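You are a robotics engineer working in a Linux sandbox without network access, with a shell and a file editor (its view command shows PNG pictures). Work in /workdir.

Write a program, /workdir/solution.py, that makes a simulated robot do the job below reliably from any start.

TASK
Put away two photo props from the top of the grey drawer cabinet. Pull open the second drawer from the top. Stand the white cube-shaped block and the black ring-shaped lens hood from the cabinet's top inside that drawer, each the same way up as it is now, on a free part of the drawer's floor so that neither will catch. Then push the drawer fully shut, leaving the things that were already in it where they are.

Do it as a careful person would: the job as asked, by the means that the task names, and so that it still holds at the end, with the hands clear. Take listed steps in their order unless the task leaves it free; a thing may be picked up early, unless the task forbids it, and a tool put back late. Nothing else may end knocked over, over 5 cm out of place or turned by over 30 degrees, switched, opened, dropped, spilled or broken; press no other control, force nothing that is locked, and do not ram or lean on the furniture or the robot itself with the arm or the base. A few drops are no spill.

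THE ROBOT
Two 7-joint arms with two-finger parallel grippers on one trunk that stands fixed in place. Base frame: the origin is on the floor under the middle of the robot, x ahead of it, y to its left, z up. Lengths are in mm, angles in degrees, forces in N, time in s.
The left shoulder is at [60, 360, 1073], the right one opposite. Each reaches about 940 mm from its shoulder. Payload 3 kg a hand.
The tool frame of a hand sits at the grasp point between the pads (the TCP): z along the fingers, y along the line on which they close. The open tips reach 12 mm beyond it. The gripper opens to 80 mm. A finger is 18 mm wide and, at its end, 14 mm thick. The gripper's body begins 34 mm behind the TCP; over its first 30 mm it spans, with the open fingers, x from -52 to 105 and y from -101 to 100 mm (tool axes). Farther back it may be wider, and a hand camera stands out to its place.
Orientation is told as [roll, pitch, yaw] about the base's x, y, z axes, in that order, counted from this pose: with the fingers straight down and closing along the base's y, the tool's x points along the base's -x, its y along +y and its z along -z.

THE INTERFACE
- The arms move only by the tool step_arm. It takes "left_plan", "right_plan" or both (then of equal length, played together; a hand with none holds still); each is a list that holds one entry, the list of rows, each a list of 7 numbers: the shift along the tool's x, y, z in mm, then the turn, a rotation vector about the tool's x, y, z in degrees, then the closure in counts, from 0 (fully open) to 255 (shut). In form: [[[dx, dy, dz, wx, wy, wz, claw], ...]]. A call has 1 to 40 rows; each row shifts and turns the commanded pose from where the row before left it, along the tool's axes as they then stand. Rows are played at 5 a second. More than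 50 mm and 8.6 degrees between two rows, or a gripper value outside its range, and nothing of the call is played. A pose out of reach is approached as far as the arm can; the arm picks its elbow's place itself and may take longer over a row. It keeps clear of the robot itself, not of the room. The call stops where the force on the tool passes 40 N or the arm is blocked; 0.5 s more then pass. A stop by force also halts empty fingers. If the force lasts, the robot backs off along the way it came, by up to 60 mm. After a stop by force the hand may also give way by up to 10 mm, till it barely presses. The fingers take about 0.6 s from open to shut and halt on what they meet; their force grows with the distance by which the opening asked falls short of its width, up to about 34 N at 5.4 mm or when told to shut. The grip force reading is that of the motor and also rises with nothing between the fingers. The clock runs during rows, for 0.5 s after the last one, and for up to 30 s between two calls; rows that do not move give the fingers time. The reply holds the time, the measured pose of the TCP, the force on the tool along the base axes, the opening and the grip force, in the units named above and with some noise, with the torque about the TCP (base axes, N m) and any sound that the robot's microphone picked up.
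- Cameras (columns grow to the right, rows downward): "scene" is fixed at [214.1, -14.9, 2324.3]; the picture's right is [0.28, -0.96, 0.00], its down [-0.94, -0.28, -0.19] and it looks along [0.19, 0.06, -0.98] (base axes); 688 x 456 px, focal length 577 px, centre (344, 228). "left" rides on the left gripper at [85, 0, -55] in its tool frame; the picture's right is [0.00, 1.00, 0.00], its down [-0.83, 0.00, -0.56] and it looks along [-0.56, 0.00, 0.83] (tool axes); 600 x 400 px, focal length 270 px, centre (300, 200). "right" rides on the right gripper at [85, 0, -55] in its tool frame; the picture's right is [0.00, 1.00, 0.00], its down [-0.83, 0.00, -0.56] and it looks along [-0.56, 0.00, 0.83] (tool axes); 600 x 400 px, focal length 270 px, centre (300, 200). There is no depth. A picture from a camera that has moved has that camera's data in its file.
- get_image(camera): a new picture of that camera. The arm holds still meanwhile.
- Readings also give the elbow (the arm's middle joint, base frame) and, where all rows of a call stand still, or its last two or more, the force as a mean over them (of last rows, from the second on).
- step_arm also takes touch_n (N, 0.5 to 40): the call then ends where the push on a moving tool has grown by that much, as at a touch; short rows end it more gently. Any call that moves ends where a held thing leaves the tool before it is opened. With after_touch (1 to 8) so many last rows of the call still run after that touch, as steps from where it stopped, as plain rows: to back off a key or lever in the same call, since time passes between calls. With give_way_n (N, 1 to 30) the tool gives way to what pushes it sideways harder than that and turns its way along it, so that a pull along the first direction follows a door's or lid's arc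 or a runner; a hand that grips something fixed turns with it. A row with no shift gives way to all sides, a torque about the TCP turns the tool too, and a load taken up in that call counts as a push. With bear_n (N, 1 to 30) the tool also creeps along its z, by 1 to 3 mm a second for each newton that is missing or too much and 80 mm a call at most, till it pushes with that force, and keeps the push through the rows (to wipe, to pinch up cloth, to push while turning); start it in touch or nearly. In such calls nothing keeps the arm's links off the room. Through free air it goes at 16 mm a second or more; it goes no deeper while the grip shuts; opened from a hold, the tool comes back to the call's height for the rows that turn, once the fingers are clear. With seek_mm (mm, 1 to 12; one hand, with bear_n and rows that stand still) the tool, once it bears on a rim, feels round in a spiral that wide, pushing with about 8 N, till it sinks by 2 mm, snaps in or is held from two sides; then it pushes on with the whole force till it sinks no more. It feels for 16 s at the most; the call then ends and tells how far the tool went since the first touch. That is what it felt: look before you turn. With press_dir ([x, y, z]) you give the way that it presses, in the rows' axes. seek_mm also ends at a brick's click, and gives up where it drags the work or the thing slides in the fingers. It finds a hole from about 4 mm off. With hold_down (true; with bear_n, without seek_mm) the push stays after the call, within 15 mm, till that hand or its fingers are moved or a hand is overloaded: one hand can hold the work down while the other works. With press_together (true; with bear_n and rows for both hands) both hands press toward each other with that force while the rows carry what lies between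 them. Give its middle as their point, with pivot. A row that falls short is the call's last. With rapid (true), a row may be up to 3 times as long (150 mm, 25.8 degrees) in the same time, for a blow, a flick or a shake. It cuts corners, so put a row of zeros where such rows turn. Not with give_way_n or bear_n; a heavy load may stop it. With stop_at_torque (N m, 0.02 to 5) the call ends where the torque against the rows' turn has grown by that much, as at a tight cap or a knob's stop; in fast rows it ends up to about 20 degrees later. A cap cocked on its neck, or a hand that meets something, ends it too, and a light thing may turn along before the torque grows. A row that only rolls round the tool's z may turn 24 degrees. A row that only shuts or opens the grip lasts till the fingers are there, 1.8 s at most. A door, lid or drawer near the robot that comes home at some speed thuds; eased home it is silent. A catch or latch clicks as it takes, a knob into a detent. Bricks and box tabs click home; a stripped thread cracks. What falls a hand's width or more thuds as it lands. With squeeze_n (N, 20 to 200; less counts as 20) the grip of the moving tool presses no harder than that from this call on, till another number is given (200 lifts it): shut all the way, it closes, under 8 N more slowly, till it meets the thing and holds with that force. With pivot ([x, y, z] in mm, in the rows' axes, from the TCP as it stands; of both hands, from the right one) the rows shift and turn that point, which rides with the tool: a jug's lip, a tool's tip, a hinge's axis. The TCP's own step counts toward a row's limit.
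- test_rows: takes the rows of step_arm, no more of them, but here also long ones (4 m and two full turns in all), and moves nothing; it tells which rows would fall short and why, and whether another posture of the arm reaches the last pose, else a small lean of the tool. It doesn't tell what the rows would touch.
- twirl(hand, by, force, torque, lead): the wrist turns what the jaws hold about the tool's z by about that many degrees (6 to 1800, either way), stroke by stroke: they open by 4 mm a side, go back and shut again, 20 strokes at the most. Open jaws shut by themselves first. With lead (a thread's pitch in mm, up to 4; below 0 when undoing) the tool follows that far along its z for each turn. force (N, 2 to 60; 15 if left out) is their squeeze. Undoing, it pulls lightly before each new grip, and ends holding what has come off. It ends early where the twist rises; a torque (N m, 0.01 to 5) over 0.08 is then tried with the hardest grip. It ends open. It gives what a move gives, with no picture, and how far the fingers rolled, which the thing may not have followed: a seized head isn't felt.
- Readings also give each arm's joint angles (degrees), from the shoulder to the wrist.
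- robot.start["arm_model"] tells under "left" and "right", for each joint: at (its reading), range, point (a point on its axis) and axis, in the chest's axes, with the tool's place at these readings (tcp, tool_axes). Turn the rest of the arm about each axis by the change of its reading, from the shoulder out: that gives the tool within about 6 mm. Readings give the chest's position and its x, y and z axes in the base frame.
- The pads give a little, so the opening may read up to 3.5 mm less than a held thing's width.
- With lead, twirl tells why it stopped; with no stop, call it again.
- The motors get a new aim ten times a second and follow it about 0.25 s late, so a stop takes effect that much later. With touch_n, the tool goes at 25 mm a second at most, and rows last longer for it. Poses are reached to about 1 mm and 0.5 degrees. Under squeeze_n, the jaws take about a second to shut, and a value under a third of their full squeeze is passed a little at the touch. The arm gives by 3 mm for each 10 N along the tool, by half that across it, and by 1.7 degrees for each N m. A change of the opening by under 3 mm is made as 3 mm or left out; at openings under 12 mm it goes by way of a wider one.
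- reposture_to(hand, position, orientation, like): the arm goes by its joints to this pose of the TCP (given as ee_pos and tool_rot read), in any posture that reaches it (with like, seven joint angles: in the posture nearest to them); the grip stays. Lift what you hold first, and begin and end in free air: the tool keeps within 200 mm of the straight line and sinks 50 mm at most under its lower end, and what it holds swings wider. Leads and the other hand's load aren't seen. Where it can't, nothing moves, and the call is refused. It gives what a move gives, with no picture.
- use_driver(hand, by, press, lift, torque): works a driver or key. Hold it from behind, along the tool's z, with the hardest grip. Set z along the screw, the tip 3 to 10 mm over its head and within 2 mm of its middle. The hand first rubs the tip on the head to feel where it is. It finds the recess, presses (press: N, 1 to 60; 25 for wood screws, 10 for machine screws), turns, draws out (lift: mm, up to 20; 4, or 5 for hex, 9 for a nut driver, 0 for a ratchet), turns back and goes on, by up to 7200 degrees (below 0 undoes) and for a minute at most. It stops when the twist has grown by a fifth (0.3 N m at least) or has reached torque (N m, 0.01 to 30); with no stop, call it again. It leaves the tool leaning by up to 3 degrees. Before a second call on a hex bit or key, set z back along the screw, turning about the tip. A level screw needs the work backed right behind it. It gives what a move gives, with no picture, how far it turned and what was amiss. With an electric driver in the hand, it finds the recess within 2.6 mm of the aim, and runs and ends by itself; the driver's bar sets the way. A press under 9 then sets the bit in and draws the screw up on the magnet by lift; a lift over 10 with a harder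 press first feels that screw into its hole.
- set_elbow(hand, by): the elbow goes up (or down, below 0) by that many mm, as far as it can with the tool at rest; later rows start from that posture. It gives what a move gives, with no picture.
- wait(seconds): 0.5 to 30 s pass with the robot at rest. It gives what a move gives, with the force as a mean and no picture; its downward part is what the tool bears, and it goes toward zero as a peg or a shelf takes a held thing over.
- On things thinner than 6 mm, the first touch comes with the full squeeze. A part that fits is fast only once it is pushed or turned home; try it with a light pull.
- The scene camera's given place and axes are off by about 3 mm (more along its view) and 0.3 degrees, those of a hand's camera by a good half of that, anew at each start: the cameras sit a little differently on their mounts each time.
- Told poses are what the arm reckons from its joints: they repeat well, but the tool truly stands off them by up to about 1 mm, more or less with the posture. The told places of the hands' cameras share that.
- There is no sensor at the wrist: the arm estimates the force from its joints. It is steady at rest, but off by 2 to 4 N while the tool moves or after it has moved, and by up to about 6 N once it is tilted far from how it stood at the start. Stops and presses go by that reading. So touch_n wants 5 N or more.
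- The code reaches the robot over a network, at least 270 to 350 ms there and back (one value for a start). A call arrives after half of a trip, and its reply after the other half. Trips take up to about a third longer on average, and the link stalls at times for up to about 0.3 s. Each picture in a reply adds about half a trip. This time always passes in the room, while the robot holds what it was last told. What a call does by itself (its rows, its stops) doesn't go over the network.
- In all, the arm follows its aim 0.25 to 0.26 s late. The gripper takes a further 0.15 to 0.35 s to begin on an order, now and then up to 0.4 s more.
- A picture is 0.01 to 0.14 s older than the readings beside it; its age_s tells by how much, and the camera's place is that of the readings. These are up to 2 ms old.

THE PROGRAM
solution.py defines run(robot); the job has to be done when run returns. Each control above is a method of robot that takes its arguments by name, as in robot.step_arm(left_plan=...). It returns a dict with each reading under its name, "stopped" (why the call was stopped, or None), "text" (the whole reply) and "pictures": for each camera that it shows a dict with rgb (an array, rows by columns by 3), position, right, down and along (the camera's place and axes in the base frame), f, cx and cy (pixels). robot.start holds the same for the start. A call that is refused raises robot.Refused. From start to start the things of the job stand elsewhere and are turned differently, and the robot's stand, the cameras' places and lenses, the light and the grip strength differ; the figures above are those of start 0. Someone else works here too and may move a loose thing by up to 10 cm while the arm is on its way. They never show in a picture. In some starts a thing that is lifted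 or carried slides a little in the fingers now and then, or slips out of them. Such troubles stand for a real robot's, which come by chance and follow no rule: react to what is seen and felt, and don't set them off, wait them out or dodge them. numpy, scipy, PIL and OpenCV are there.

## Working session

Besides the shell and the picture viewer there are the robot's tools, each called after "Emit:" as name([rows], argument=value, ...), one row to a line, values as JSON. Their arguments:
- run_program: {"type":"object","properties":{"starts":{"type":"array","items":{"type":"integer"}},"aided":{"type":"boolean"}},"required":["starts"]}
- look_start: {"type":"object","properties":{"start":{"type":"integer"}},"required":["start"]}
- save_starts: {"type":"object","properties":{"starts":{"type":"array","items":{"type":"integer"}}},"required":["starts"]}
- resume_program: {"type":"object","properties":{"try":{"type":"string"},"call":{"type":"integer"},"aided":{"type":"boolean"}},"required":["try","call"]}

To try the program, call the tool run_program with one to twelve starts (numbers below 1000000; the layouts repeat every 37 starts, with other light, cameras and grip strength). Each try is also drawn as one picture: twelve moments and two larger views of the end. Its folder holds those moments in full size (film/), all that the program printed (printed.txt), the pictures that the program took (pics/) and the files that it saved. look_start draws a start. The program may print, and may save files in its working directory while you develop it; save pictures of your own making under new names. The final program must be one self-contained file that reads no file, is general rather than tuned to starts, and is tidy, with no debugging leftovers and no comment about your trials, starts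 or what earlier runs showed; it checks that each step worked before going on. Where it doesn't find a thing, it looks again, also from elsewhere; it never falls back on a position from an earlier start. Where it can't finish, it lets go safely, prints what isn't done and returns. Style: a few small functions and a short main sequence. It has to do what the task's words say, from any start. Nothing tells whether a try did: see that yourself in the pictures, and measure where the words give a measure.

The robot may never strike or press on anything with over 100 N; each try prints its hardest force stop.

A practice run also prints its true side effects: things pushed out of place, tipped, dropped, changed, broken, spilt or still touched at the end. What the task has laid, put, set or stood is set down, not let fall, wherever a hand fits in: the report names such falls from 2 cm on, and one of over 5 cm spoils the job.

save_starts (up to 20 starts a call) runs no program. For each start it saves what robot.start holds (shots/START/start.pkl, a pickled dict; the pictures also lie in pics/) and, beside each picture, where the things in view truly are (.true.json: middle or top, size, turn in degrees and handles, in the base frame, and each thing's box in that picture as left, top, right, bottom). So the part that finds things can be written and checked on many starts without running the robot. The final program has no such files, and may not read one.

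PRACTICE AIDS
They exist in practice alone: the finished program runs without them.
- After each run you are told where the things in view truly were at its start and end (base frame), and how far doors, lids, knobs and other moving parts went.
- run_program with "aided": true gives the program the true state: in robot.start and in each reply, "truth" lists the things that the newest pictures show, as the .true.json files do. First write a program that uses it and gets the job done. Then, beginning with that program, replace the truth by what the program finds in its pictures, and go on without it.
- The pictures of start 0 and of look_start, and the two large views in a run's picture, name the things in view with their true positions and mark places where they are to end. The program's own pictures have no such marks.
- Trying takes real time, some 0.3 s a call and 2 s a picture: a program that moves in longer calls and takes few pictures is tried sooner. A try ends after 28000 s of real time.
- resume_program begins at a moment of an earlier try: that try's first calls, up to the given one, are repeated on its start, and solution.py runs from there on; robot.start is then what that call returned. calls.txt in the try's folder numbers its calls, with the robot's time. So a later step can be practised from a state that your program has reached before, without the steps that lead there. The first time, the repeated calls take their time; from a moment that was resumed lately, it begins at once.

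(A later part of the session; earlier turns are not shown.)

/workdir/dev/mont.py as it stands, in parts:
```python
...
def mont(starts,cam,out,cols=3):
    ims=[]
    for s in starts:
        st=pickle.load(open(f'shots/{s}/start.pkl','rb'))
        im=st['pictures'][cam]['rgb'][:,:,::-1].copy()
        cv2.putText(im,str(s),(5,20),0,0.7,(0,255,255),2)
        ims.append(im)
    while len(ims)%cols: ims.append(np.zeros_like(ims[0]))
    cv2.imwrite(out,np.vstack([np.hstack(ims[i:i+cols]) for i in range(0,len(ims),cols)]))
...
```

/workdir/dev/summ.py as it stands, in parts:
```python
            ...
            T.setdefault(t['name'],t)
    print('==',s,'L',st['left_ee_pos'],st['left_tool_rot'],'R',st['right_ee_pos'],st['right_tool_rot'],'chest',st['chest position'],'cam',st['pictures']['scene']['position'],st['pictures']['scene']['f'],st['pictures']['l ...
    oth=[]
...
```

View /workdir/dev/m_scene.png

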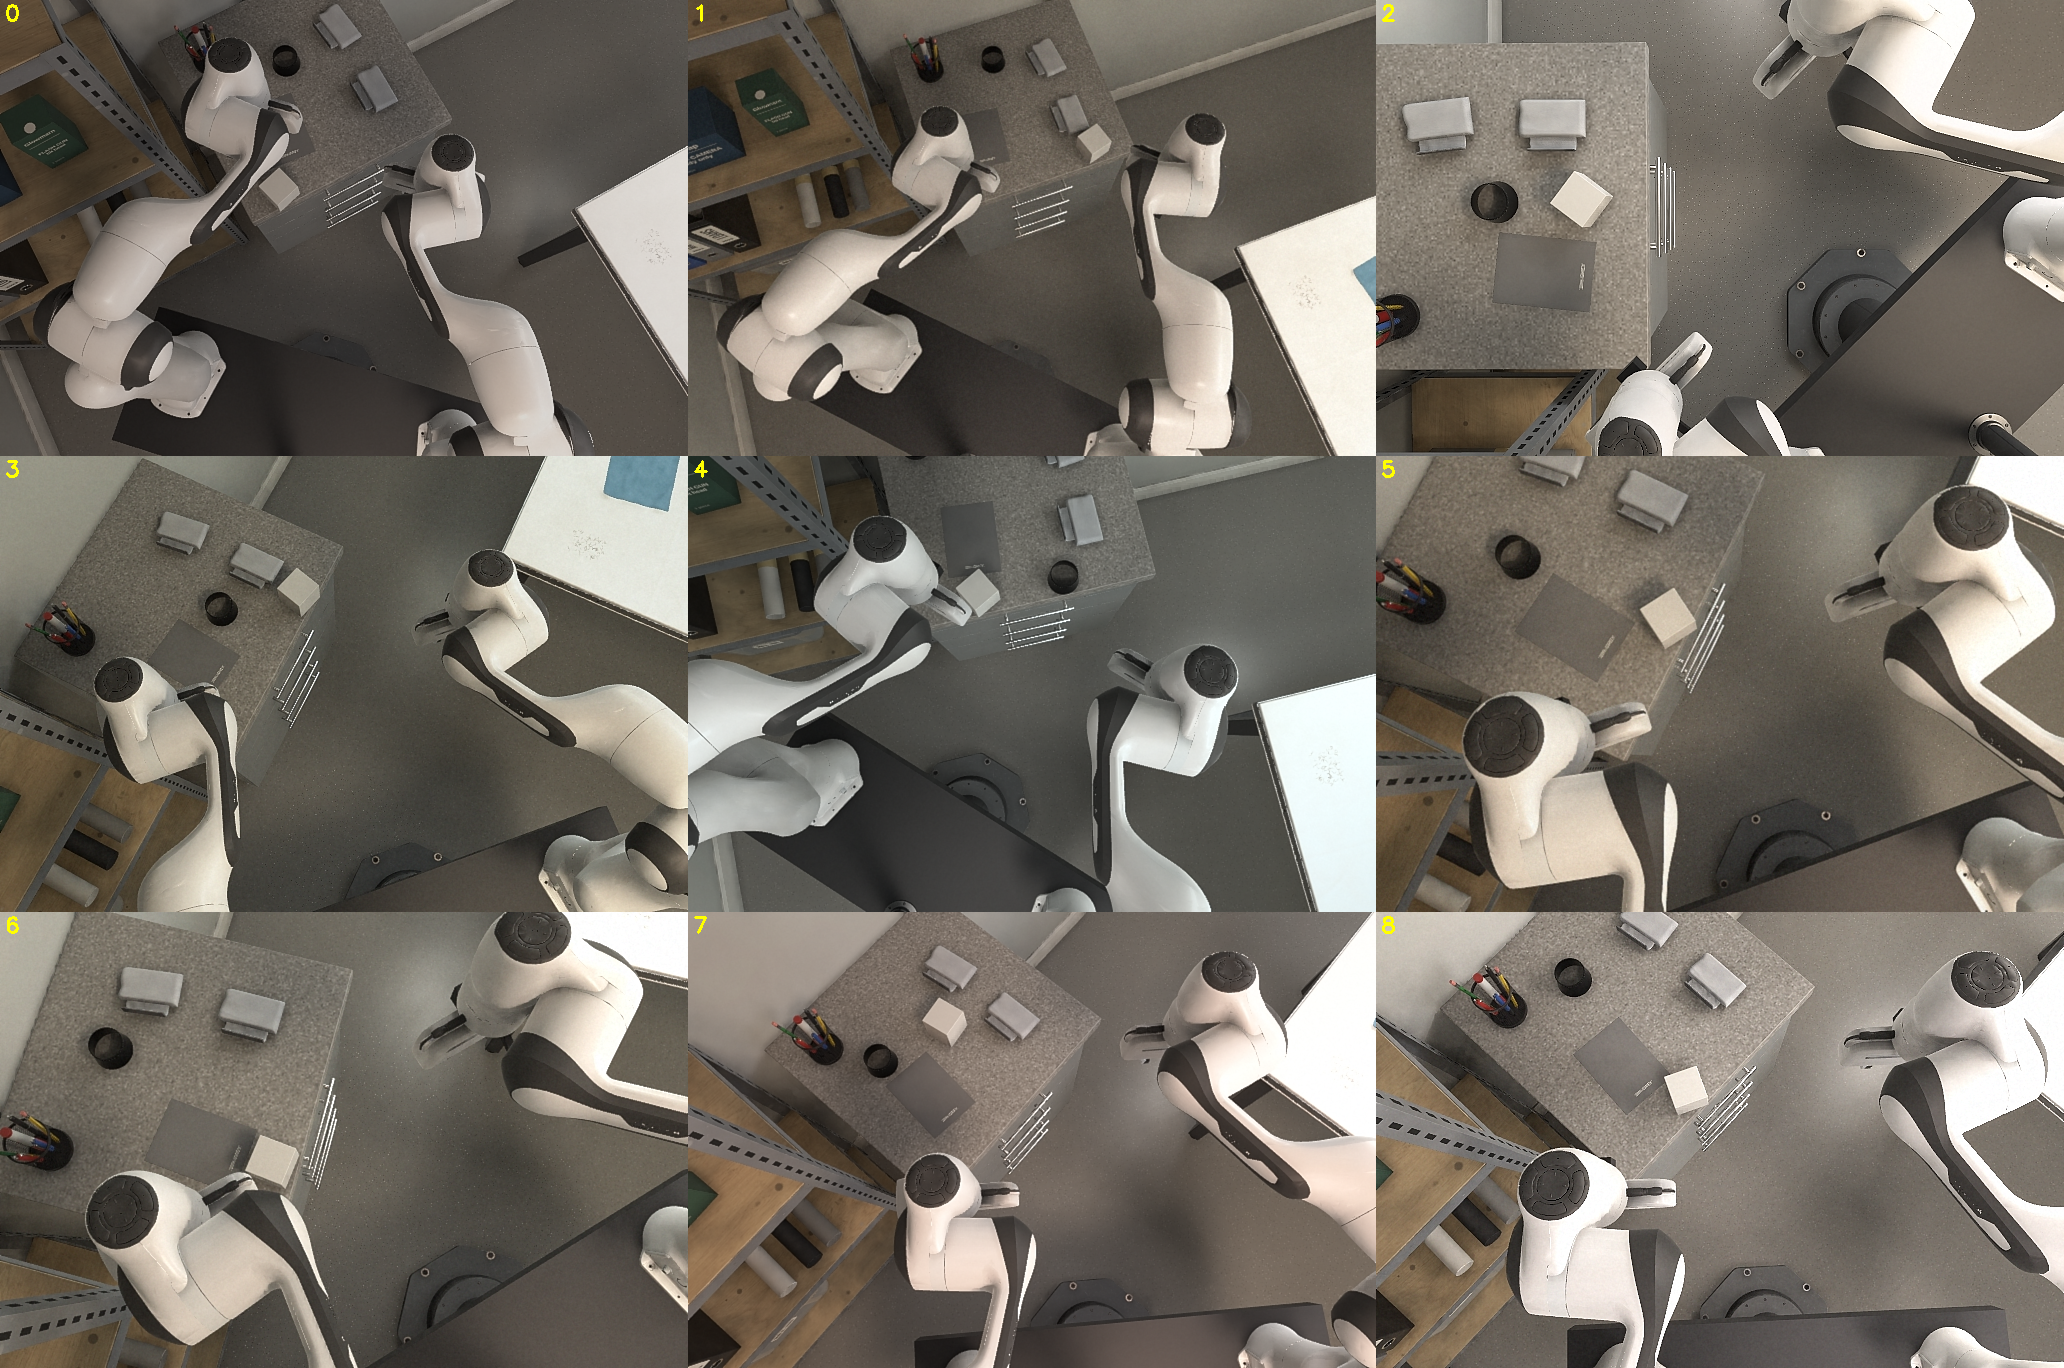

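View /workdir/dev/m_left.png

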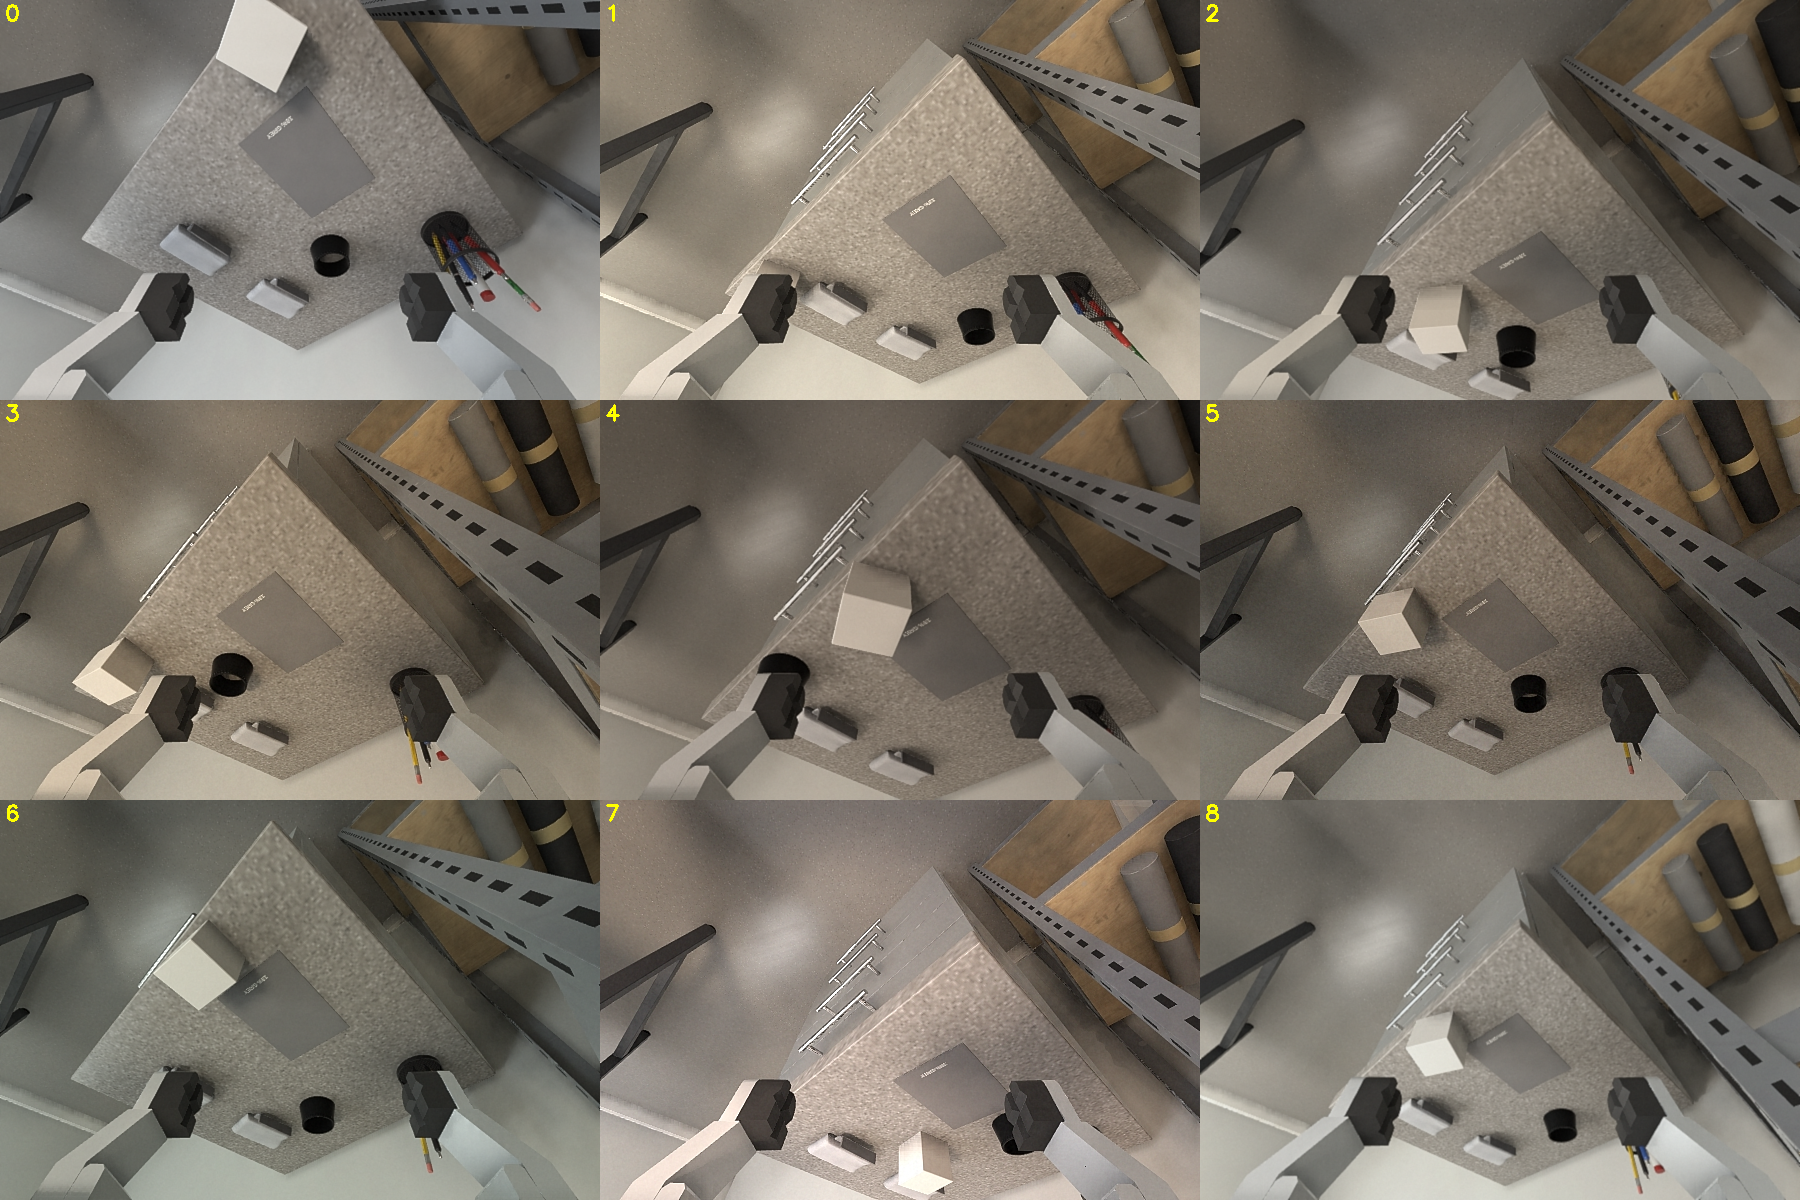

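View /workdir/dev/m_right.png

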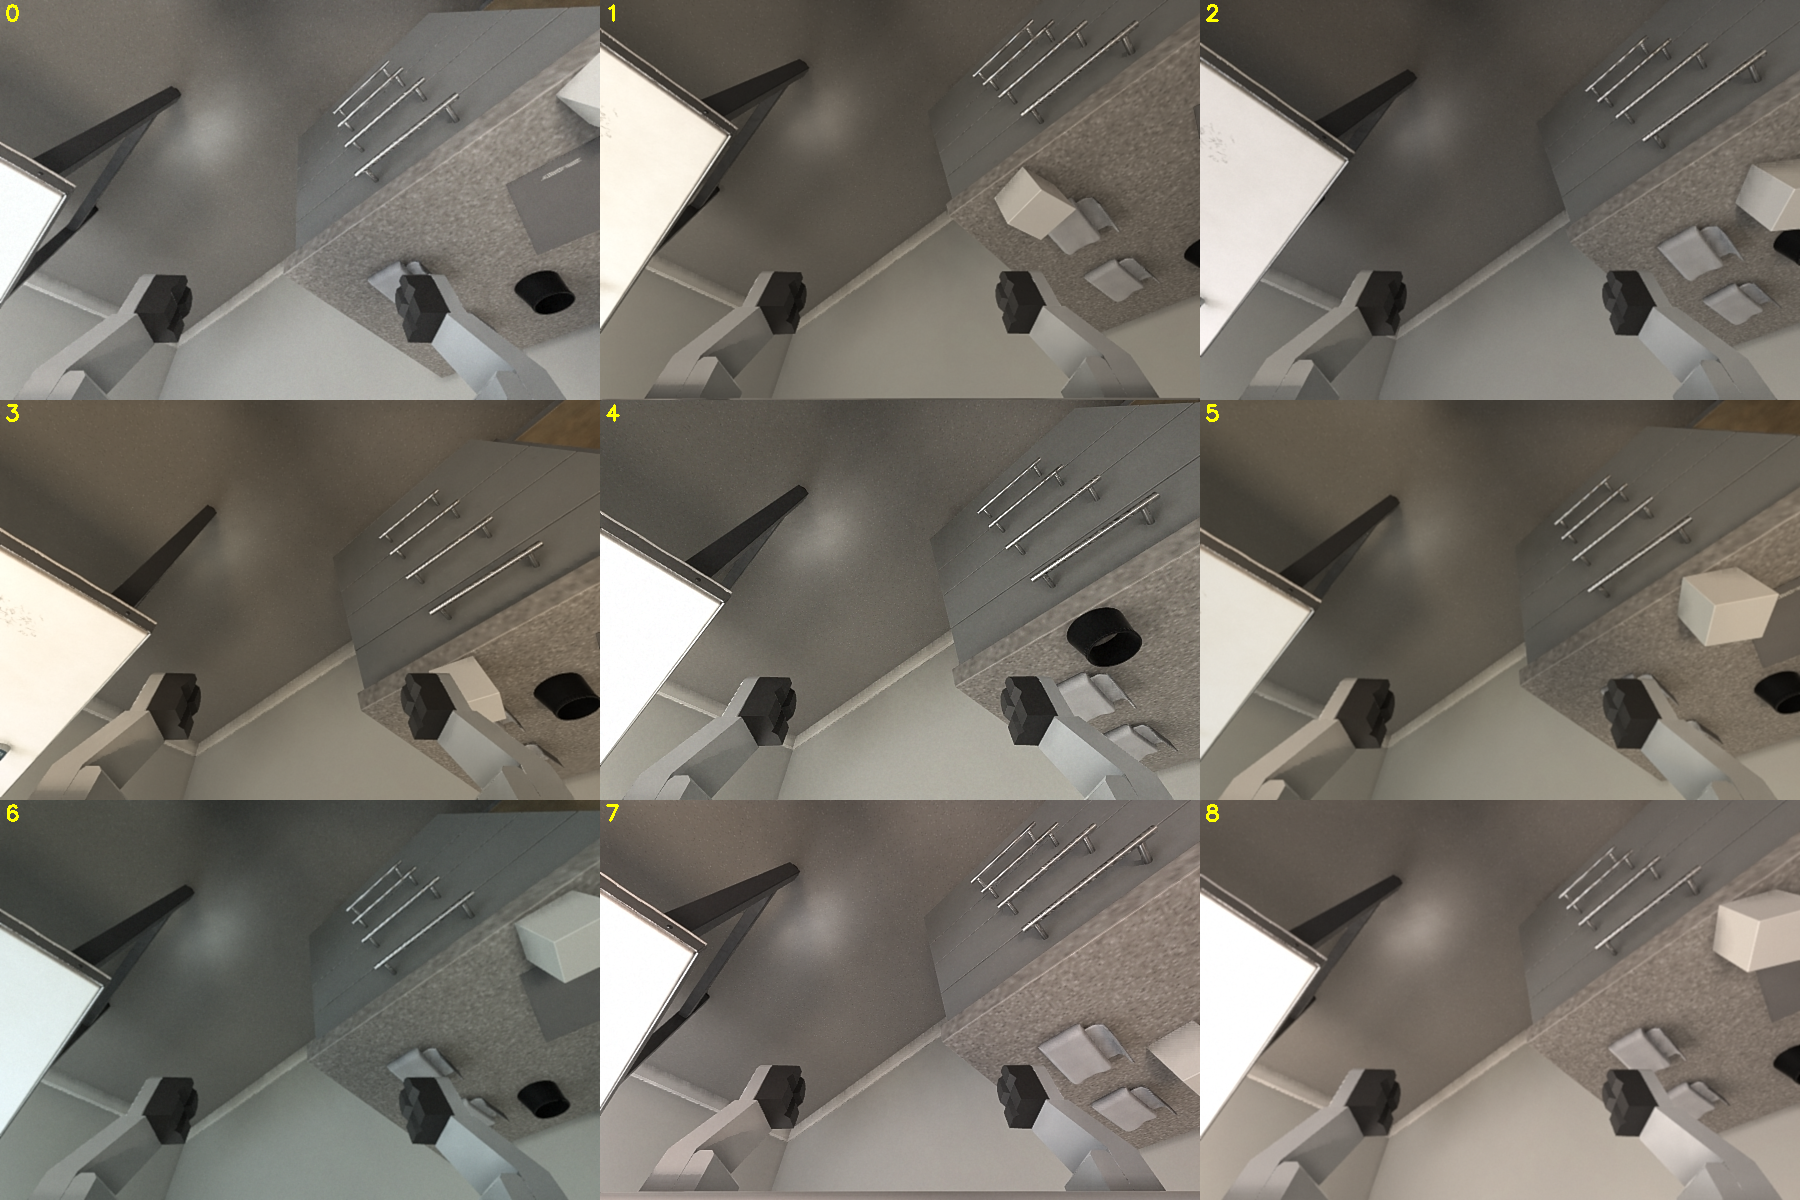

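```bash
cd /workdir; cat > dev/kin.py <<'E'
import numpy as np, pickle
from scipy.spatial.transform import Rotation as Rot
R0=np.diag([-1.,1,-1])
class Arm:
    def __init__(s,start,hand):
        m=start['arm_model'][hand]; c=np.array(start['chest position'])
        s.at=np.radians(m['at']); s.rng=np.radians(m['range'])
        s.pt=np.array(m['point'])+c; s.ax=np.array(m['axis']); s.ax/=np.linalg.norm(s.ax,axis=1)[:,None]
        s.tcp=np.array(m['tcp'])+c; s.R=Rot.from_matrix(np.array(m['tool_axes']).T).as_matrix()
    def fk(s,q):
        R=np.eye(3);t=np.zeros(3);P=[];A=[]
        Rs=Rot.from_rotvec(s.ax*(q-s.at)[:,None]).as_matrix()
        for i in range(7):
            P.append(R@s.pt[i]+t);A.append(R@s.ax[i])
            t=t+R@(s.pt[i]-Rs[i]@s.pt[i]);R=R@Rs[i]
        return R@s.tcp+t,R@s.R,np.array(P),np.array(A)
    def ik(s,p,R,q,it=80,margin=np.radians(3)):
        q=q.copy()
        for _ in range(it):
            pp,RR,P,A=s.fk(q)
            e=np.r_[(p-pp)/300,Rot.from_matrix(R@RR.T).as_rotvec()]
            if np.linalg.norm(e)<1e-3: break
            J=np.vstack([np.cross(A,pp-P).T/300,A.T])
            free=np.ones(7,bool)
            for k in range(3):
                Jf=J*free
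                dq=Jf.T@np.linalg.solve(Jf@Jf.T+0.003*np.eye(6),e)
                bad=((q+dq<s.rng[:,0]+margin)&(dq<0))|((q+dq>s.rng[:,1]-margin)&(dq>0))
                if not bad.any():break
                free&=~bad
            dq*=min(1,0.3/max(np.abs(dq).max(),1e-9))
            q=np.clip(q+dq,s.rng[:,0]+margin,s.rng[:,1]-margin)
        return q,np.linalg.norm(e)*300
def frame(z,y):
    z=np.array(z,float);z/=np.linalg.norm(z);y=np.array(y,float);y-=z*(y@z);y/=np.linalg.norm(y)
    return np.c_[np.cross(y,z),y,z]
E
cat > dev/t1.py <<'E'
import sys;sys.path.insert(0,'dev')
from kin import *
np.set_printoptions(precision=0,suppress=True,linewidth=200)
st=pickle.load(open('shots/0/start.pkl','rb'))
u=np.array([-1,-1,0])/2**.5;v=np.array([-1,1,0])/2**.5;Z=np.array([0,0,1.])
rng=np.random.default_rng(0)
for hand in ['right','left']:
  a=Arm(st,hand)
  for H in [(747,111),(712,147),(677,182),(606,111),(677,40)]:
    for tilt in [0,15,30]:
      for sg in [1,-1]:
        t=np.radians(tilt);z=-u*np.cos(t)-Z*np.sin(t)
        R=frame(z,sg*Z);p=np.array([*H,625.])
        best=None
        for k in range(6):
            q0=a.at if k==0 else a.at+rng.normal(0,.6,7)
            q,e=a.ik(p,R,q0)
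            if best is None or e<best[1]-1:best=(q,e)
            if e<1:break
        q=best[0];es=[]
        for d in range(0,401,50):
            q,e=a.ik(p+u*d,R,q);es.append(e)
        print(hand,H,tilt,sg,np.degrees(best[0]),'->',np.degrees(q),np.array(es).max().round())
E
python3 dev/t1.py
```

```text
right (747, 111) 0 1 [ 17.  84.  19.  65. 145.  51. -89.] -> [  -6.   72.    7.  128.  131.   98. -109.] 57.0
right (747, 111) 0 -1 [ 25.  89.  12.  55. 154.  52.  94.] -> [  5.  71.   1. 129. 138. 105.  77.] 29.0
right (747, 111) 15 1 [ 36.  96.  -5.  36. 161.  29. -70.] -> [ 17.  61.  -4. 135. 150.  91. -95.] 7.0
right (747, 111) 15 -1 [ 24.  87.  15.  53. 147.  32.  98.] -> [ -2.  62.   8. 134. 141.  82.  75.] 29.0
right (747, 111) 30 1 [ 34.  81.   4.  50. 108.  13. -28.] -> [  -4.   55.   14.  134.  148.   60. -106.] 83.0
right (747, 111) 30 -1 [  52.   88.  -31.   49.  126.   19. -186.] -> [  85.   66.  -53.  129.  126.   55. -186.] 207.0
right (712, 147) 0 1 [-113.  -63.  137.   78.   73.   38.   38.] -> [-95. -34. 137. 132.  90.  17.  15.] 421.0
right (712, 147) 0 -1 [ 25.  46.  11.  74. -34.  72. -63.] -> [ 25.  56.  11.  74. -34.  72. -61.] 655.0
right (712, 147) 15 1 [ 18.  87.  42.  49.  82.   5. -43.] -> [ -40.   79.   32.  132.  128.   59. -133.] 144.0
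right (712, 147) 15 -1 [ 25.  41.  11.  82. -29.  72.   3.] -> [ 36.  57.  11.  65. -29.  72. -65.] 681.0
right (712, 147) 30 1 [ 38.  87.   0.  41. 153.  13. -67.] -> [ -28.   68.   31.  135.  148.   52. -130.] 35.0
right (712, 147) 30 -1 [ 28.  85.  16.  50. 161.  14.  82.] -> [-28.  68.  32. 135. 148.  52.  50.] 43.0
right (677, 182) 0 1 [ 27.  95.  23.  50. 155.  50. -98.] -> [   2.   75.   11.  133.  139.  105. -116.] 10.0
right (677, 182) 0 -1 [ 42.  96. -22.  20. -99.  -2.  28.] -> [ 40.  96. -38.  20. -99. -19.  45.] 451.0
right (677, 182) 15 1 [30. 65. 16. 76. 39.  7. 32.] -> [-66.  94.  50. 132.  39.   7. -46.] 247.0
right (677, 182) 15 -1 [  52.   86.  -24.   41. -120.    5.   57.] -> [  64.   49.    2.  131. -120.   65.   57.] 250.0
right (677, 182) 30 1 [ 47.  90.  -9.  39. 153.  12. -55.] -> [ -33.   75.   35.  136.  151.   53. -142.] 48.0
right (677, 182) 30 -1 [  45.   80.  -12.   48. -132.    1.   50.] -> [  37.   94.  -12.   29. -132.  -13.   46.] 369.0
right (606, 111) 0 1 [-10.  42.  35. 116.  91.  40. -55.] -> [-16.  42.  35. 138.  91.  40. -72.] 342.0
right (606, 111) 0 -1 [ 53.  90. -23.  48. -27.   8. -41.] -> [ 42.  96. -10.  48. -52.   8. -41.] 548.0
right (606, 111) 15 1 [  8.  68.  28.  86. 101.  29. -57.] -> [ -48.   81.   22.  143.  117.   65. -140.] 181.0
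right (606, 111) 15 -1 [  55.   93.  -24.   43. -126.   16.   63.] -> [  61.   49.   12.  148. -126.   83.   63.] 235.0
right (606, 111) 30 1 [ 22.  80.  25.  64. 119.  10. -61.] -> [ -46.   75.   27.  146.  138.   55. -146.] 118.0
right (606, 111) 30 -1 [ 75.  96. -37.  43. -31.  54.  -6.] -> [ 52.  94.  -4.  43. -86.  33.  16.] 509.0
right (677, 40) 0 1 [   5.   86.   27.   78.  141.   61. -101.] -> [ -22.   74.    4.  134.  113.   98. -117.] 0.0
right (677, 40) 0 -1 [  1.  88.  31.  77. 137.  59.  77.] -> [-28.  75.   7. 133. 110.  93.  62.] 0.0
right (677, 40) 15 1 [ -3.  86.  53.  72.  68.  -4. -43.] -> [-66.  86.  56. 131.  68.  -4. -43.] 259.0
right (677, 40) 15 -1 [ 60.  87. -22.  51. -36.  41.   5.] -> [ 38.  96.   1.  51. -87.  41.  -3.] 510.0
right (677, 40) 30 1 [   7.   81.   31.   71.  154.   20. -109.] -> [ -29.   59.   18.  143.  133.   59. -120.] 0.0
right (677, 40) 30 -1 [ 32.  73.   0.  76. 157.  30. 103.] -> [ 19.  55. -10. 147. 148.  83.  85.] 0.0
left (747, 111) 0 1 [ 35.  92.   1.  52. -99.  83.  55.] -> [ 76.  92. -11.  47. -59.  96.  52.] 56.0
left (747, 111) 0 -1 [-18.  68.  16.  74.  48.  38.  37.] -> [-18.  86.  16.  74.  48.  38.  31.] 818.0
left (747, 111) 15 1 [ 37.  89.  -7.  53. -83.  68.  50.] -> [ 71.  93.  -3.  42. -59.  92.  49.] 23.0
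left (747, 111) 15 -1 [  31.   89.    4.   53.  -93.   73. -130.] -> [  71.   94.   -4.   41.  -59.   92. -131.] 22.0
left (747, 111) 30 1 [ 33.  81.  -5.  62. -76.  55.  46.] -> [ 62.  89.   8.  46. -63.  85.  50.] 0.0
left (747, 111) 30 -1 [  38.   82.  -12.   62.  -69.   51. -135.] -> [  66.   89.    2.   46.  -56.   83. -131.] 0.0
left (712, 147) 0 1 [ 37.  89.  -4.  61. -95.  83.  61.] -> [ 74.  95.  -2.  46. -66. 103.  54.] 23.0
left (712, 147) 0 -1 [  32.   89.    4.   62. -103.   87. -119.] -> [  74.   96.   -2.   45.  -66.  104. -126.] 22.0
left (712, 147) 15 1 [ 37.  80.  -6.  72. -88.  67.  60.] -> [ 65.  90.  10.  51. -71.  98.  57.] 0.0
left (712, 147) 15 -1 [-121.  -89.  142.   74.  -52.   48. -126.] -> [ -97.  -91.  158.   53.  -38.   86. -130.] 0.0
left (712, 147) 30 1 [ 35.  74.  -9.  78. -80.  51.  55.] -> [ 62.  77.   8.  68. -63.  81.  60.] 0.0
left (712, 147) 30 -1 [  32.   73.   -5.   78.  -84.   53. -125.] -> [  59.   78.   12.   68.  -67.   83. -120.] 0.0
left (677, 182) 0 1 [ 36.  82.  -3.  77. -98.  84.  69.] -> [ 66.  95.  16.  51. -81. 113.  61.] 0.0
left (677, 182) 0 -1 [  54.   86.  -25.   77.  -75.   69. -111.] -> [  79.   94.   -7.   52.  -57.  103. -122.] 0.0
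left (677, 182) 15 1 [ 36.  74.  -6.  85. -93.  67.  68.] -> [ 63.  81.  13.  69. -72.  97.  66.] 0.0
left (677, 182) 15 -1 [  26.   74.    6.   85. -102.   75. -113.] -> [  55.   84.   24.   69.  -83.  103. -112.] 0.0
left (677, 182) 30 1 [ 34.  68.  -9.  89. -87.  50.  63.] -> [ 60.  71.  10.  82. -65.  79.  67.] 0.0
left (677, 182) 30 -1 [   9.   70.   21.   90. -110.   70. -119.] -> [  40.   80.   38.   81.  -91.   97. -110.] 0.0
left (606, 111) 0 1 [ 43.  81.   2.  79. -93.  92.  70.] -> [ 84.  95.  -3.  45. -57. 109.  55.] 31.0
left (606, 111) 0 -1 [-33. -27.  22. 159.  45.  43.  66.] -> [-48. -29.  56. 159.  45.  43.  79.] 789.0
left (606, 111) 15 1 [ 39.  72.   3.  88. -91.  77.  70.] -> [ 72.  95.  19.  43. -73. 108.  59.] 0.0
left (606, 111) 15 -1 [  0.  30.  15. 113.  13.  47.  85.] -> [  0.  43.  15. 113.  27.  47.  85.] 728.0
left (606, 111) 30 1 [ 39.  65.  -2.  95. -84.  58.  66.] -> [ 67.  79.  16.  66. -63.  89.  65.] 0.0
left (606, 111) 30 -1 [  29.   66.   10.   94.  -93.   66. -113.] -> [  60.   82.   27.   65.  -73.   95. -114.] 0.0
left (677, 40) 0 1 [ 44.  92.   0.  53. -91.  88.  55.] -> [ 85.  92. -14.  47. -53.  97.  50.] 88.0
left (677, 40) 0 -1 [  44.   91.    0.   55.  -91.   88. -124.] -> [  83.   91.  -11.   49.  -56.   97. -129.] 91.0
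left (677, 40) 15 1 [ 44.  86.  -2.  58. -81.  75.  53.] -> [ 84.  93. -19.  42. -39.  89.  47.] 56.0
left (677, 40) 15 -1 [  48.   87.   -9.   59.  -73.   72. -127.] -> [  84.   93.  -19.   42.  -39.   89. -133.] 56.0
left (677, 40) 30 1 [ 41.  78.  -3.  68. -74.  61.  50.] -> [ 76.  89.  -4.  42. -46.  85.  48.] 29.0
left (677, 40) 30 -1 [-101.  -65.  118.  106.   70.   54.   99.] -> [-66. -65. 118. 117.  85.  54.  99.] 430.0
```

```bash
cd /workdir; python3 - <<'E'
import json,numpy as np
u=np.array([-1,-1,0])/2**.5;v=np.array([-1,1,0])/2**.5
seen={}
for s in range(26):
    T=[]
    for c in ['scene','left','right']:
        T+=json.load(open(f'shots/{s}/pics/000_{c}.true.json'))['things']
    H=[t for t in T if t['name'].startswith('second')][0]['handles'][0];H=np.array([H[0],H[1],0])
    o=f'{s} H uv {H@u:.0f} {H@v:.0f} |'
    done=set()
    for t in T:
        n=t['name']
        if n in done or n in('pen','pencil','marker pen') or 'drawer' in n:continue
        done.add(n)
        c=np.array(t['centre'])-H
        o+=f" {n.split()[-1]} {c@u:.0f},{c@v:.0f}"
        seen[n]=(t['size'],t['foot_top_z'])
    print(o)
print(seen)
E
```

```text
0 H uv -507 -400 | block -44,198 hood -361,18 card -199,120 flash -308,580
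1 H uv -556 -350 | block -58,-177 hood -433,7 card -198,120
2 H uv -556 -350 | block -120,-12 hood -284,-9 card -198,120
3 H uv -607 -450 | block -42,-127 hood -197,-16 card -199,120 flash -308,580
4 H uv -557 -400 | block -49,130 hood -47,-76 card -198,120
5 H uv -507 -450 | block -43,39 hood -348,51 card -198,120
6 H uv -556 -350 | block -52,122 hood -420,-17 card -199,120
7 H uv -607 -350 | block -280,-31 hood -341,137 card -198,120 divider -178,-147
8 H uv -557 -400 | block -49,73 hood -412,52 card -198,120 flash -308,581
9 H uv -556 -350 | block -167,-24 hood -357,46 card -199,120 divider -179,-146 pot -470,199
10 H uv -557 -400 | block -44,-133 hood -361,137 card -198,120 divider -179,-146
11 H uv -507 -400 | block -51,113 hood -293,-8 card -198,120 pot -468,199
12 H uv -557 -400 | block -59,-11 hood -451,47 flash -308,581 card -198,120
13 H uv -556 -350 | block -134,-264 hood -143,-13 card -199,120 flash -308,580 pot -470,199
14 H uv -507 -400 | block -62,-231 hood -404,-4 card -198,120
15 H uv -507 -400 | block -46,196 hood -368,131 card -199,120 pot -469,199 divider -178,-147
16 H uv -557 -450 | block -61,153 hood -208,-7 card -198,120 flash -308,580
17 H uv -607 -350 | block -76,-5 hood -338,147 flash -308,581 card -198,120
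18 H uv -557 -400 | block -59,-190 hood -204,-42 card -198,120
19 H uv -607 -400 | block -87,-9 hood -286,-28 card -197,120
20 H uv -507 -350 | block -65,-21 hood -292,4 card -198,120
21 H uv -507 -350 | block -69,-165 hood -436,-26 card -198,120 divider -178,-147
22 H uv -607 -350 | block -40,-59 hood -360,-6 card -198,120
23 H uv -507 -400 | block -44,78 hood -205,-11 card -198,120 divider -178,-147
24 H uv -557 -400 | block -64,144 hood -206,-8 card -198,120
25 H uv -557 -300 | block -182,-253 hood -426,19 card -198,120 pot -468,199 divider -178,-147
{'square display block': ([70.0, 70.0, 70.0], [870.0, 940.0]), 'fifty-five millimetre lens hood': ([77.0, 73.0, 42.0], [870.0, 912.0]), 'grey card': ([130.0, 180.0, 2.0], [870.0, 872.0]), 'boxed flash': ([90.0, 70.0, 160.0], [1097.0, 1257.0]), 'short spare divider': ([37.0, 120.0, 94.0], [867.0, 908.0]), 'pen pot': ([80.0, 80.0, 98.0], [870.0, 968.0])}
```

```bash
cd /workdir; python3 - <<'E'
s=open('dev/kin.py').read()
s=s.replace("""                bad=((q+dq<s.rng[:,0]+margin)&(dq<0))|((q+dq>s.rng[:,1]-margin)&(dq>0))
""","""                bad=((q<s.rng[:,0]+margin+1e-6)&(dq<0))|((q>s.rng[:,1]-margin-1e-6)&(dq>0))
""")
open('dev/kin.py','w').write(s)
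E
sed -i 's/range(0,401,50)/range(0,351,25)/; s/for tilt in \[0,15,30\]/for tilt in [10,25]/' dev/t1.py; python3 dev/t1.py
```

```text
right (747, 111) 10 1 [ 34.  96.  -1.  38. 161.  36. -75.] -> [ 19.  64.  -3. 128. 153.  92. -93.] 6.0
right (747, 111) 10 -1 [ 34.  96.  -1.  38. 161.  36. 105.] -> [ 19.  64.  -3. 128. 153.  92.  87.] 6.0
right (747, 111) 25 1 [ 41.  96. -14.  34. 153.  19. -53.] -> [ 26.  56.  -5. 130. 157.  72. -88.] 13.0
right (747, 111) 25 -1 [ 34.  96.   4.  32. 144.  15. 116.] -> [ 11.  56.   6. 129. 152.  67.  83.] 14.0
right (712, 147) 10 1 [ 33.  96.   8.  39. 161.  35. -84.] -> [  13.   64.    6.  130.  152.   90. -102.] 1.0
right (712, 147) 10 -1 [  60.   96.  -38.   52. -161.   40.  116.] -> [  73.   74.  -23.  131. -161.   96.  116.] 29.0
right (712, 147) 25 1 [ 44.  96. -12.  33. 161.  16. -61.] -> [  -1.   60.   18.  131.  154.   64. -110.] 9.0
right (712, 147) 25 -1 [ 29.  96.  13.  52. -17. -29. -94.] -> [ -52.   96.   41.  134.  -28.  -30. -170.] 94.0
right (677, 182) 10 1 [ 30.  96.  21.  43. 159.  35. -96.] -> [   5.   68.   16.  132.  151.   88. -112.] 0.0
right (677, 182) 10 -1 [ 32.  95.  18.  43. 161.  35.  85.] -> [  6.  67.  15. 132. 151.  89.  69.] 0.0
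right (677, 182) 25 1 [ 37.  96.  12.  31. 161.  12. -86.] -> [ -40.   88.   41.  128.  147.   47. -150.] 8.0
right (677, 182) 25 -1 [ 37.  96.  12.  31. 161.  12.  94.] -> [-40.  88.  41. 128. 147.  47.  30.] 8.0
right (606, 111) 10 1 [  19.   78.   21.   86.  161.   57. -104.] -> [   4.   69.    7.  142.  144.  101. -114.] 0.0
right (606, 111) 10 -1 [ 16.  79.  24.  85. 159.  56.  74.] -> [ -0.  70.   9. 142. 141.  99.  63.] 0.0
right (606, 111) 25 1 [  -6.   96.   53.   78.  161.   27. -144.] -> [ -49.   83.   32.  140.  136.   51. -149.] 3.0
right (606, 111) 25 -1 [  75.   84.  -35.   80. -161.   37.  116.] -> [  80.   66.  -19.  147. -161.   89.  116.] 44.0
right (677, 40) 10 1 [ 27.  76.   3.  82. 161.  58. -85.] -> [ 16.  66.  -8. 139. 146. 104. -97.] 0.0
right (677, 40) 10 -1 [  65.   89.  -35.   80. -161.   59.  116.] -> [  66.   80.  -20.  140. -161.  113.  116.] 45.0
right (677, 40) 25 1 [ 19.  75.  14.  77. 155.  33. -91.] -> [  -0.   56.    5.  140.  143.   75. -104.] 0.0
right (677, 40) 25 -1 [  4.  82.  33.  74. 151.  26.  71.] -> [-29.  63.  22. 138. 134.  60.  60.] 0.0
left (747, 111) 10 1 [ 36.  93.  -4.  48. -88.  74.  50.] -> [ 67.  96.  -3.  40. -65.  94.  49.] 16.0
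left (747, 111) 10 -1 [  29.   93.    9.   48. -102.   79. -130.] -> [  67.   96.   -3.   40.  -65.   94. -131.] 16.0
left (747, 111) 25 1 [ 34.  83.  -5.  60. -80.  60.  48.] -> [ 59.  88.   8.  50. -68.  86.  51.] 0.0
left (747, 111) 25 -1 [   8.   91.   40.   61. -124.   82. -136.] -> [  43.   96.   44.   50. -106.  101. -128.] 0.0
left (712, 147) 10 1 [ 35.  82.  -3.  69. -93.  74.  61.] -> [ 60.  90.  12.  55. -78. 100.  58.] 0.0
left (712, 147) 10 -1 [ 66.  96. -39.  75. 119. -30.  70.] -> [103.  96. -46.  82. 161. -30.  50.] 209.0
left (712, 147) 25 1 [ 33.  75.  -5.  76. -86.  58.  58.] -> [ 57.  78.  10.  70. -71.  84.  61.] 0.0
left (712, 147) 25 -1 [   6.   82.   32.   77. -119.   81. -127.] -> [  34.   90.   46.   70. -107.  105. -118.] 0.0
left (677, 182) 10 1 [ 33.  76.  -2.  83. -97.  75.  69.] -> [ 57.  82.  15.  72. -79. 101.  68.] 0.0
left (677, 182) 10 -1 [  43.   77.  -13.   82.  -86.   67. -111.] -> [  66.   81.    4.   72.  -68.   94. -114.] 0.0
left (677, 182) 25 1 [ 32.  69.  -4.  88. -92.  58.  65.] -> [ 54.  72.  13.  84. -73.  83.  69.] 0.0
left (677, 182) 25 -1 [  39.   70.  -12.   88.  -85.   52. -115.] -> [  61.   71.    5.   84.  -66.   78. -113.] 0.0
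left (606, 111) 10 1 [ 39.  75.   5.  86. -93.  83.  70.] -> [ 67.  92.  20.  52. -78. 109.  62.] 0.0
left (606, 111) 10 -1 [  64.   79.  -24.   87.  -65.   62. -113.] -> [  83.   90.   -9.   54.  -48.   97. -123.] 0.0
left (606, 111) 25 1 [ 36.  67.   3.  93. -89.  67.  68.] -> [ 61.  79.  19.  70. -71.  93.  67.] 0.0
left (606, 111) 25 -1 [  78.   82.  -42.   97.  -36.   34. -129.] -> [  95.   81.  -27.   74.  -23.   72. -129.] 0.0
left (677, 40) 10 1 [ 43.  90.   1.  54. -87.  81.  53.] -> [ 75.  96.  -5.  37. -58.  97.  48.] 45.0
left (677, 40) 10 -1 [  26.   95.   32.   55. -119.   96. -129.] -> [  75.   96.   -5.   37.  -58.   97. -132.] 45.0
left (677, 40) 25 1 [ 40.  80.   1.  65. -80.  67.  52.] -> [ 74.  96.  -8.  34. -46.  89.  45.] 16.0
left (677, 40) 25 -1 [  16.   88.   38.   66. -117.   88. -130.] -> [  74.   96.   -8.   34.  -46.   89. -135.] 16.0
```

```bash
cd /workdir; cat > dev/base.py <<'E'
import numpy as np, cv2, pickle
from scipy.spatial.transform import Rotation as Rot
np.set_printoptions(precision=1,suppress=True,linewidth=200)
R0=np.diag([-1.,1,-1]); Z=np.array([0,0,1.])
class Arm:
    def __init__(s,start,hand):
        m=start['arm_model'][hand]; c=np.array(start['chest position'])
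        s.at=np.radians(m['at']); s.rng=np.radians(m['range'])
        s.pt=np.array(m['point'])+c; s.ax=np.array(m['axis']); s.ax/=np.linalg.norm(s.ax,axis=1)[:,None]
        s.tcp=np.array(m['tcp'])+c; s.R=Rot.from_matrix(np.array(m['tool_axes']).T).as_matrix()
def frame(z,y):
    z=np.array(z,float);z/=np.linalg.norm(z);y=np.array(y,float);y-=z*(y@z);y/=np.linalg.norm(y)
    return np.c_[np.cross(y,z),y,z]
class Hand:
    def __init__(s,robot,side): s.r=robot;s.side=side;s.last=robot.start;s.claw=0;s.n=0
    def pose(s):
        return np.array(s.last[s.side+'_ee_pos']),Rot.from_euler('xyz',s.last[s.side+'_tool_rot'],degrees=True).as_matrix()@R0
    def show(s,tag):
        r=s.last;d=s.side
        print(tag,'t',r['time_s'],r[d+'_ee_pos'],r[d+'_tool_rot'],'F',r[d+'_contact_force'],'gap',r[d+'_finger_gap'],r[d+'_finger_force'],'q',r[d+'_joint angles'],'stop',r['stopped'],list(r.get('pictures',{})))
    def rows(s,p,R,step=40,turn=8):
        p0,Ra=s.pose();w=Rot.from_matrix(Ra.T@R).as_rotvec()
        n=int(max(1,np.ceil(np.linalg.norm(p-p0)/step),np.ceil(np.degrees(np.linalg.norm(w))/turn)))
        out=[]
        for i in range(n):
            Ri=Ra@Rot.from_rotvec(w*i/n).as_matrix()
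            out.append([*map(float,Ri.T@(p-p0)/n),*map(float,np.degrees(w)/n),s.claw])
        return out
    def go(s,p,R=None,step=40,tag='go',**kw):
        if R is None:R=s.pose()[1]
        rows=s.rows(np.array(p,float),R,step)
        for i in range(0,len(rows),40):
            s.last=s.r.step_arm(**{s.side+'_plan':[rows[i:i+40]]},**kw)
            if s.last['stopped']:break
        s.show(tag);pp,RR=s.pose()
        print('    err',pp-p,np.degrees(Rot.from_matrix(RR@R.T).as_rotvec()))
    def grip(s,claw,**kw):
        s.claw=claw;s.last=s.r.step_arm(**{s.side+'_plan':[[[0,0,0,0,0,0,claw]]*2]},**kw);s.show('grip')
    def repost(s,p,R,like=None):
        kw={} if like is None else {'like':list(map(float,like))}
        s.last=s.r.reposture_to(hand=s.side,position=list(map(float,p)),orientation=list(map(float,Rot.from_matrix(R@R0).as_euler('xyz',degrees=True))),**kw);s.show('repost')
    def pic(s,name,cam=None):
        cam=cam or s.side
        r=s.r.get_image(camera=cam);p=r['pictures'][cam]
        pickle.dump(dict(pic=p,truth=r.get('truth'),read={k:v for k,v in r.items() if k not in('pictures',)}),open(name+'.pkl','wb'))
        return p
def truth(st,key):
    T=st['truth']
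    if isinstance(T,dict):T=T['things']
    return [t for t in T if key in t['name']]
u=np.array([-1,-1,0])/2**.5;v=np.array([-1,1,0])/2**.5
E
cat dev/base.py > solution.py; cat >> solution.py <<'E'
def run(robot):
    st=robot.start
    print(st['truth'])
    H=np.array(truth(st,'second')[0]['handles'][0])
    hood=np.array(truth(st,'hood')[0]['centre'])
    L=Hand(robot,'left');Rr=Hand(robot,'right')
    Rr.go([450,-520,1150],R0)
    print(Rr.last['text'])
    t=np.radians(25);R=frame(-u*np.cos(t)-Z*np.sin(t),Z)
    p=H+u*230;p[2]=1100
    L.go(p,frame(-Z,-v*-1))
    L.pic('a0')
    L.go(H+u*200+Z*250,frame(-Z,v));L.pic('a1')
    L.go(H+u*170+Z*100,frame(-Z,v));L.pic('a2')
    L.go(H+u*150+Z*100,R);L.pic('a3')
    L.go(H-R[:,2]*70,R);L.pic('a4')
    L.claw=100
    L.go(H,R,step=15,touch_n=10);L.pic('a5')
    L.grip(255);L.pic('a6');L.pic('a6s','scene')
    for k in range(7):
        L.go(L.pose()[0]+u*50,R,step=15,give_way_n=8)
    print(L.last['text'])
    L.grip(100);L.pic('a7s','scene')
    L.go(L.pose()[0]-R[:,2]*60,R)
    L.go(L.pose()[0]+Z*200,R)
    L.claw=0
    L.go(H+u*200+Z*350,frame(-Z,v));L.pic('a8')
    L.go(H+u*200+Z*200,frame(-Z,v));L.pic('a9')
    t=np.radians(34)
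    L.go(H+u*100+Z*400,frame(-Z*np.cos(t)-u*np.sin(t)*-0.5,v));L.pic('a10')
    L.go([400,400,1150],R0);L.pic('a11s','scene')
E
```

```text
(no output)
```

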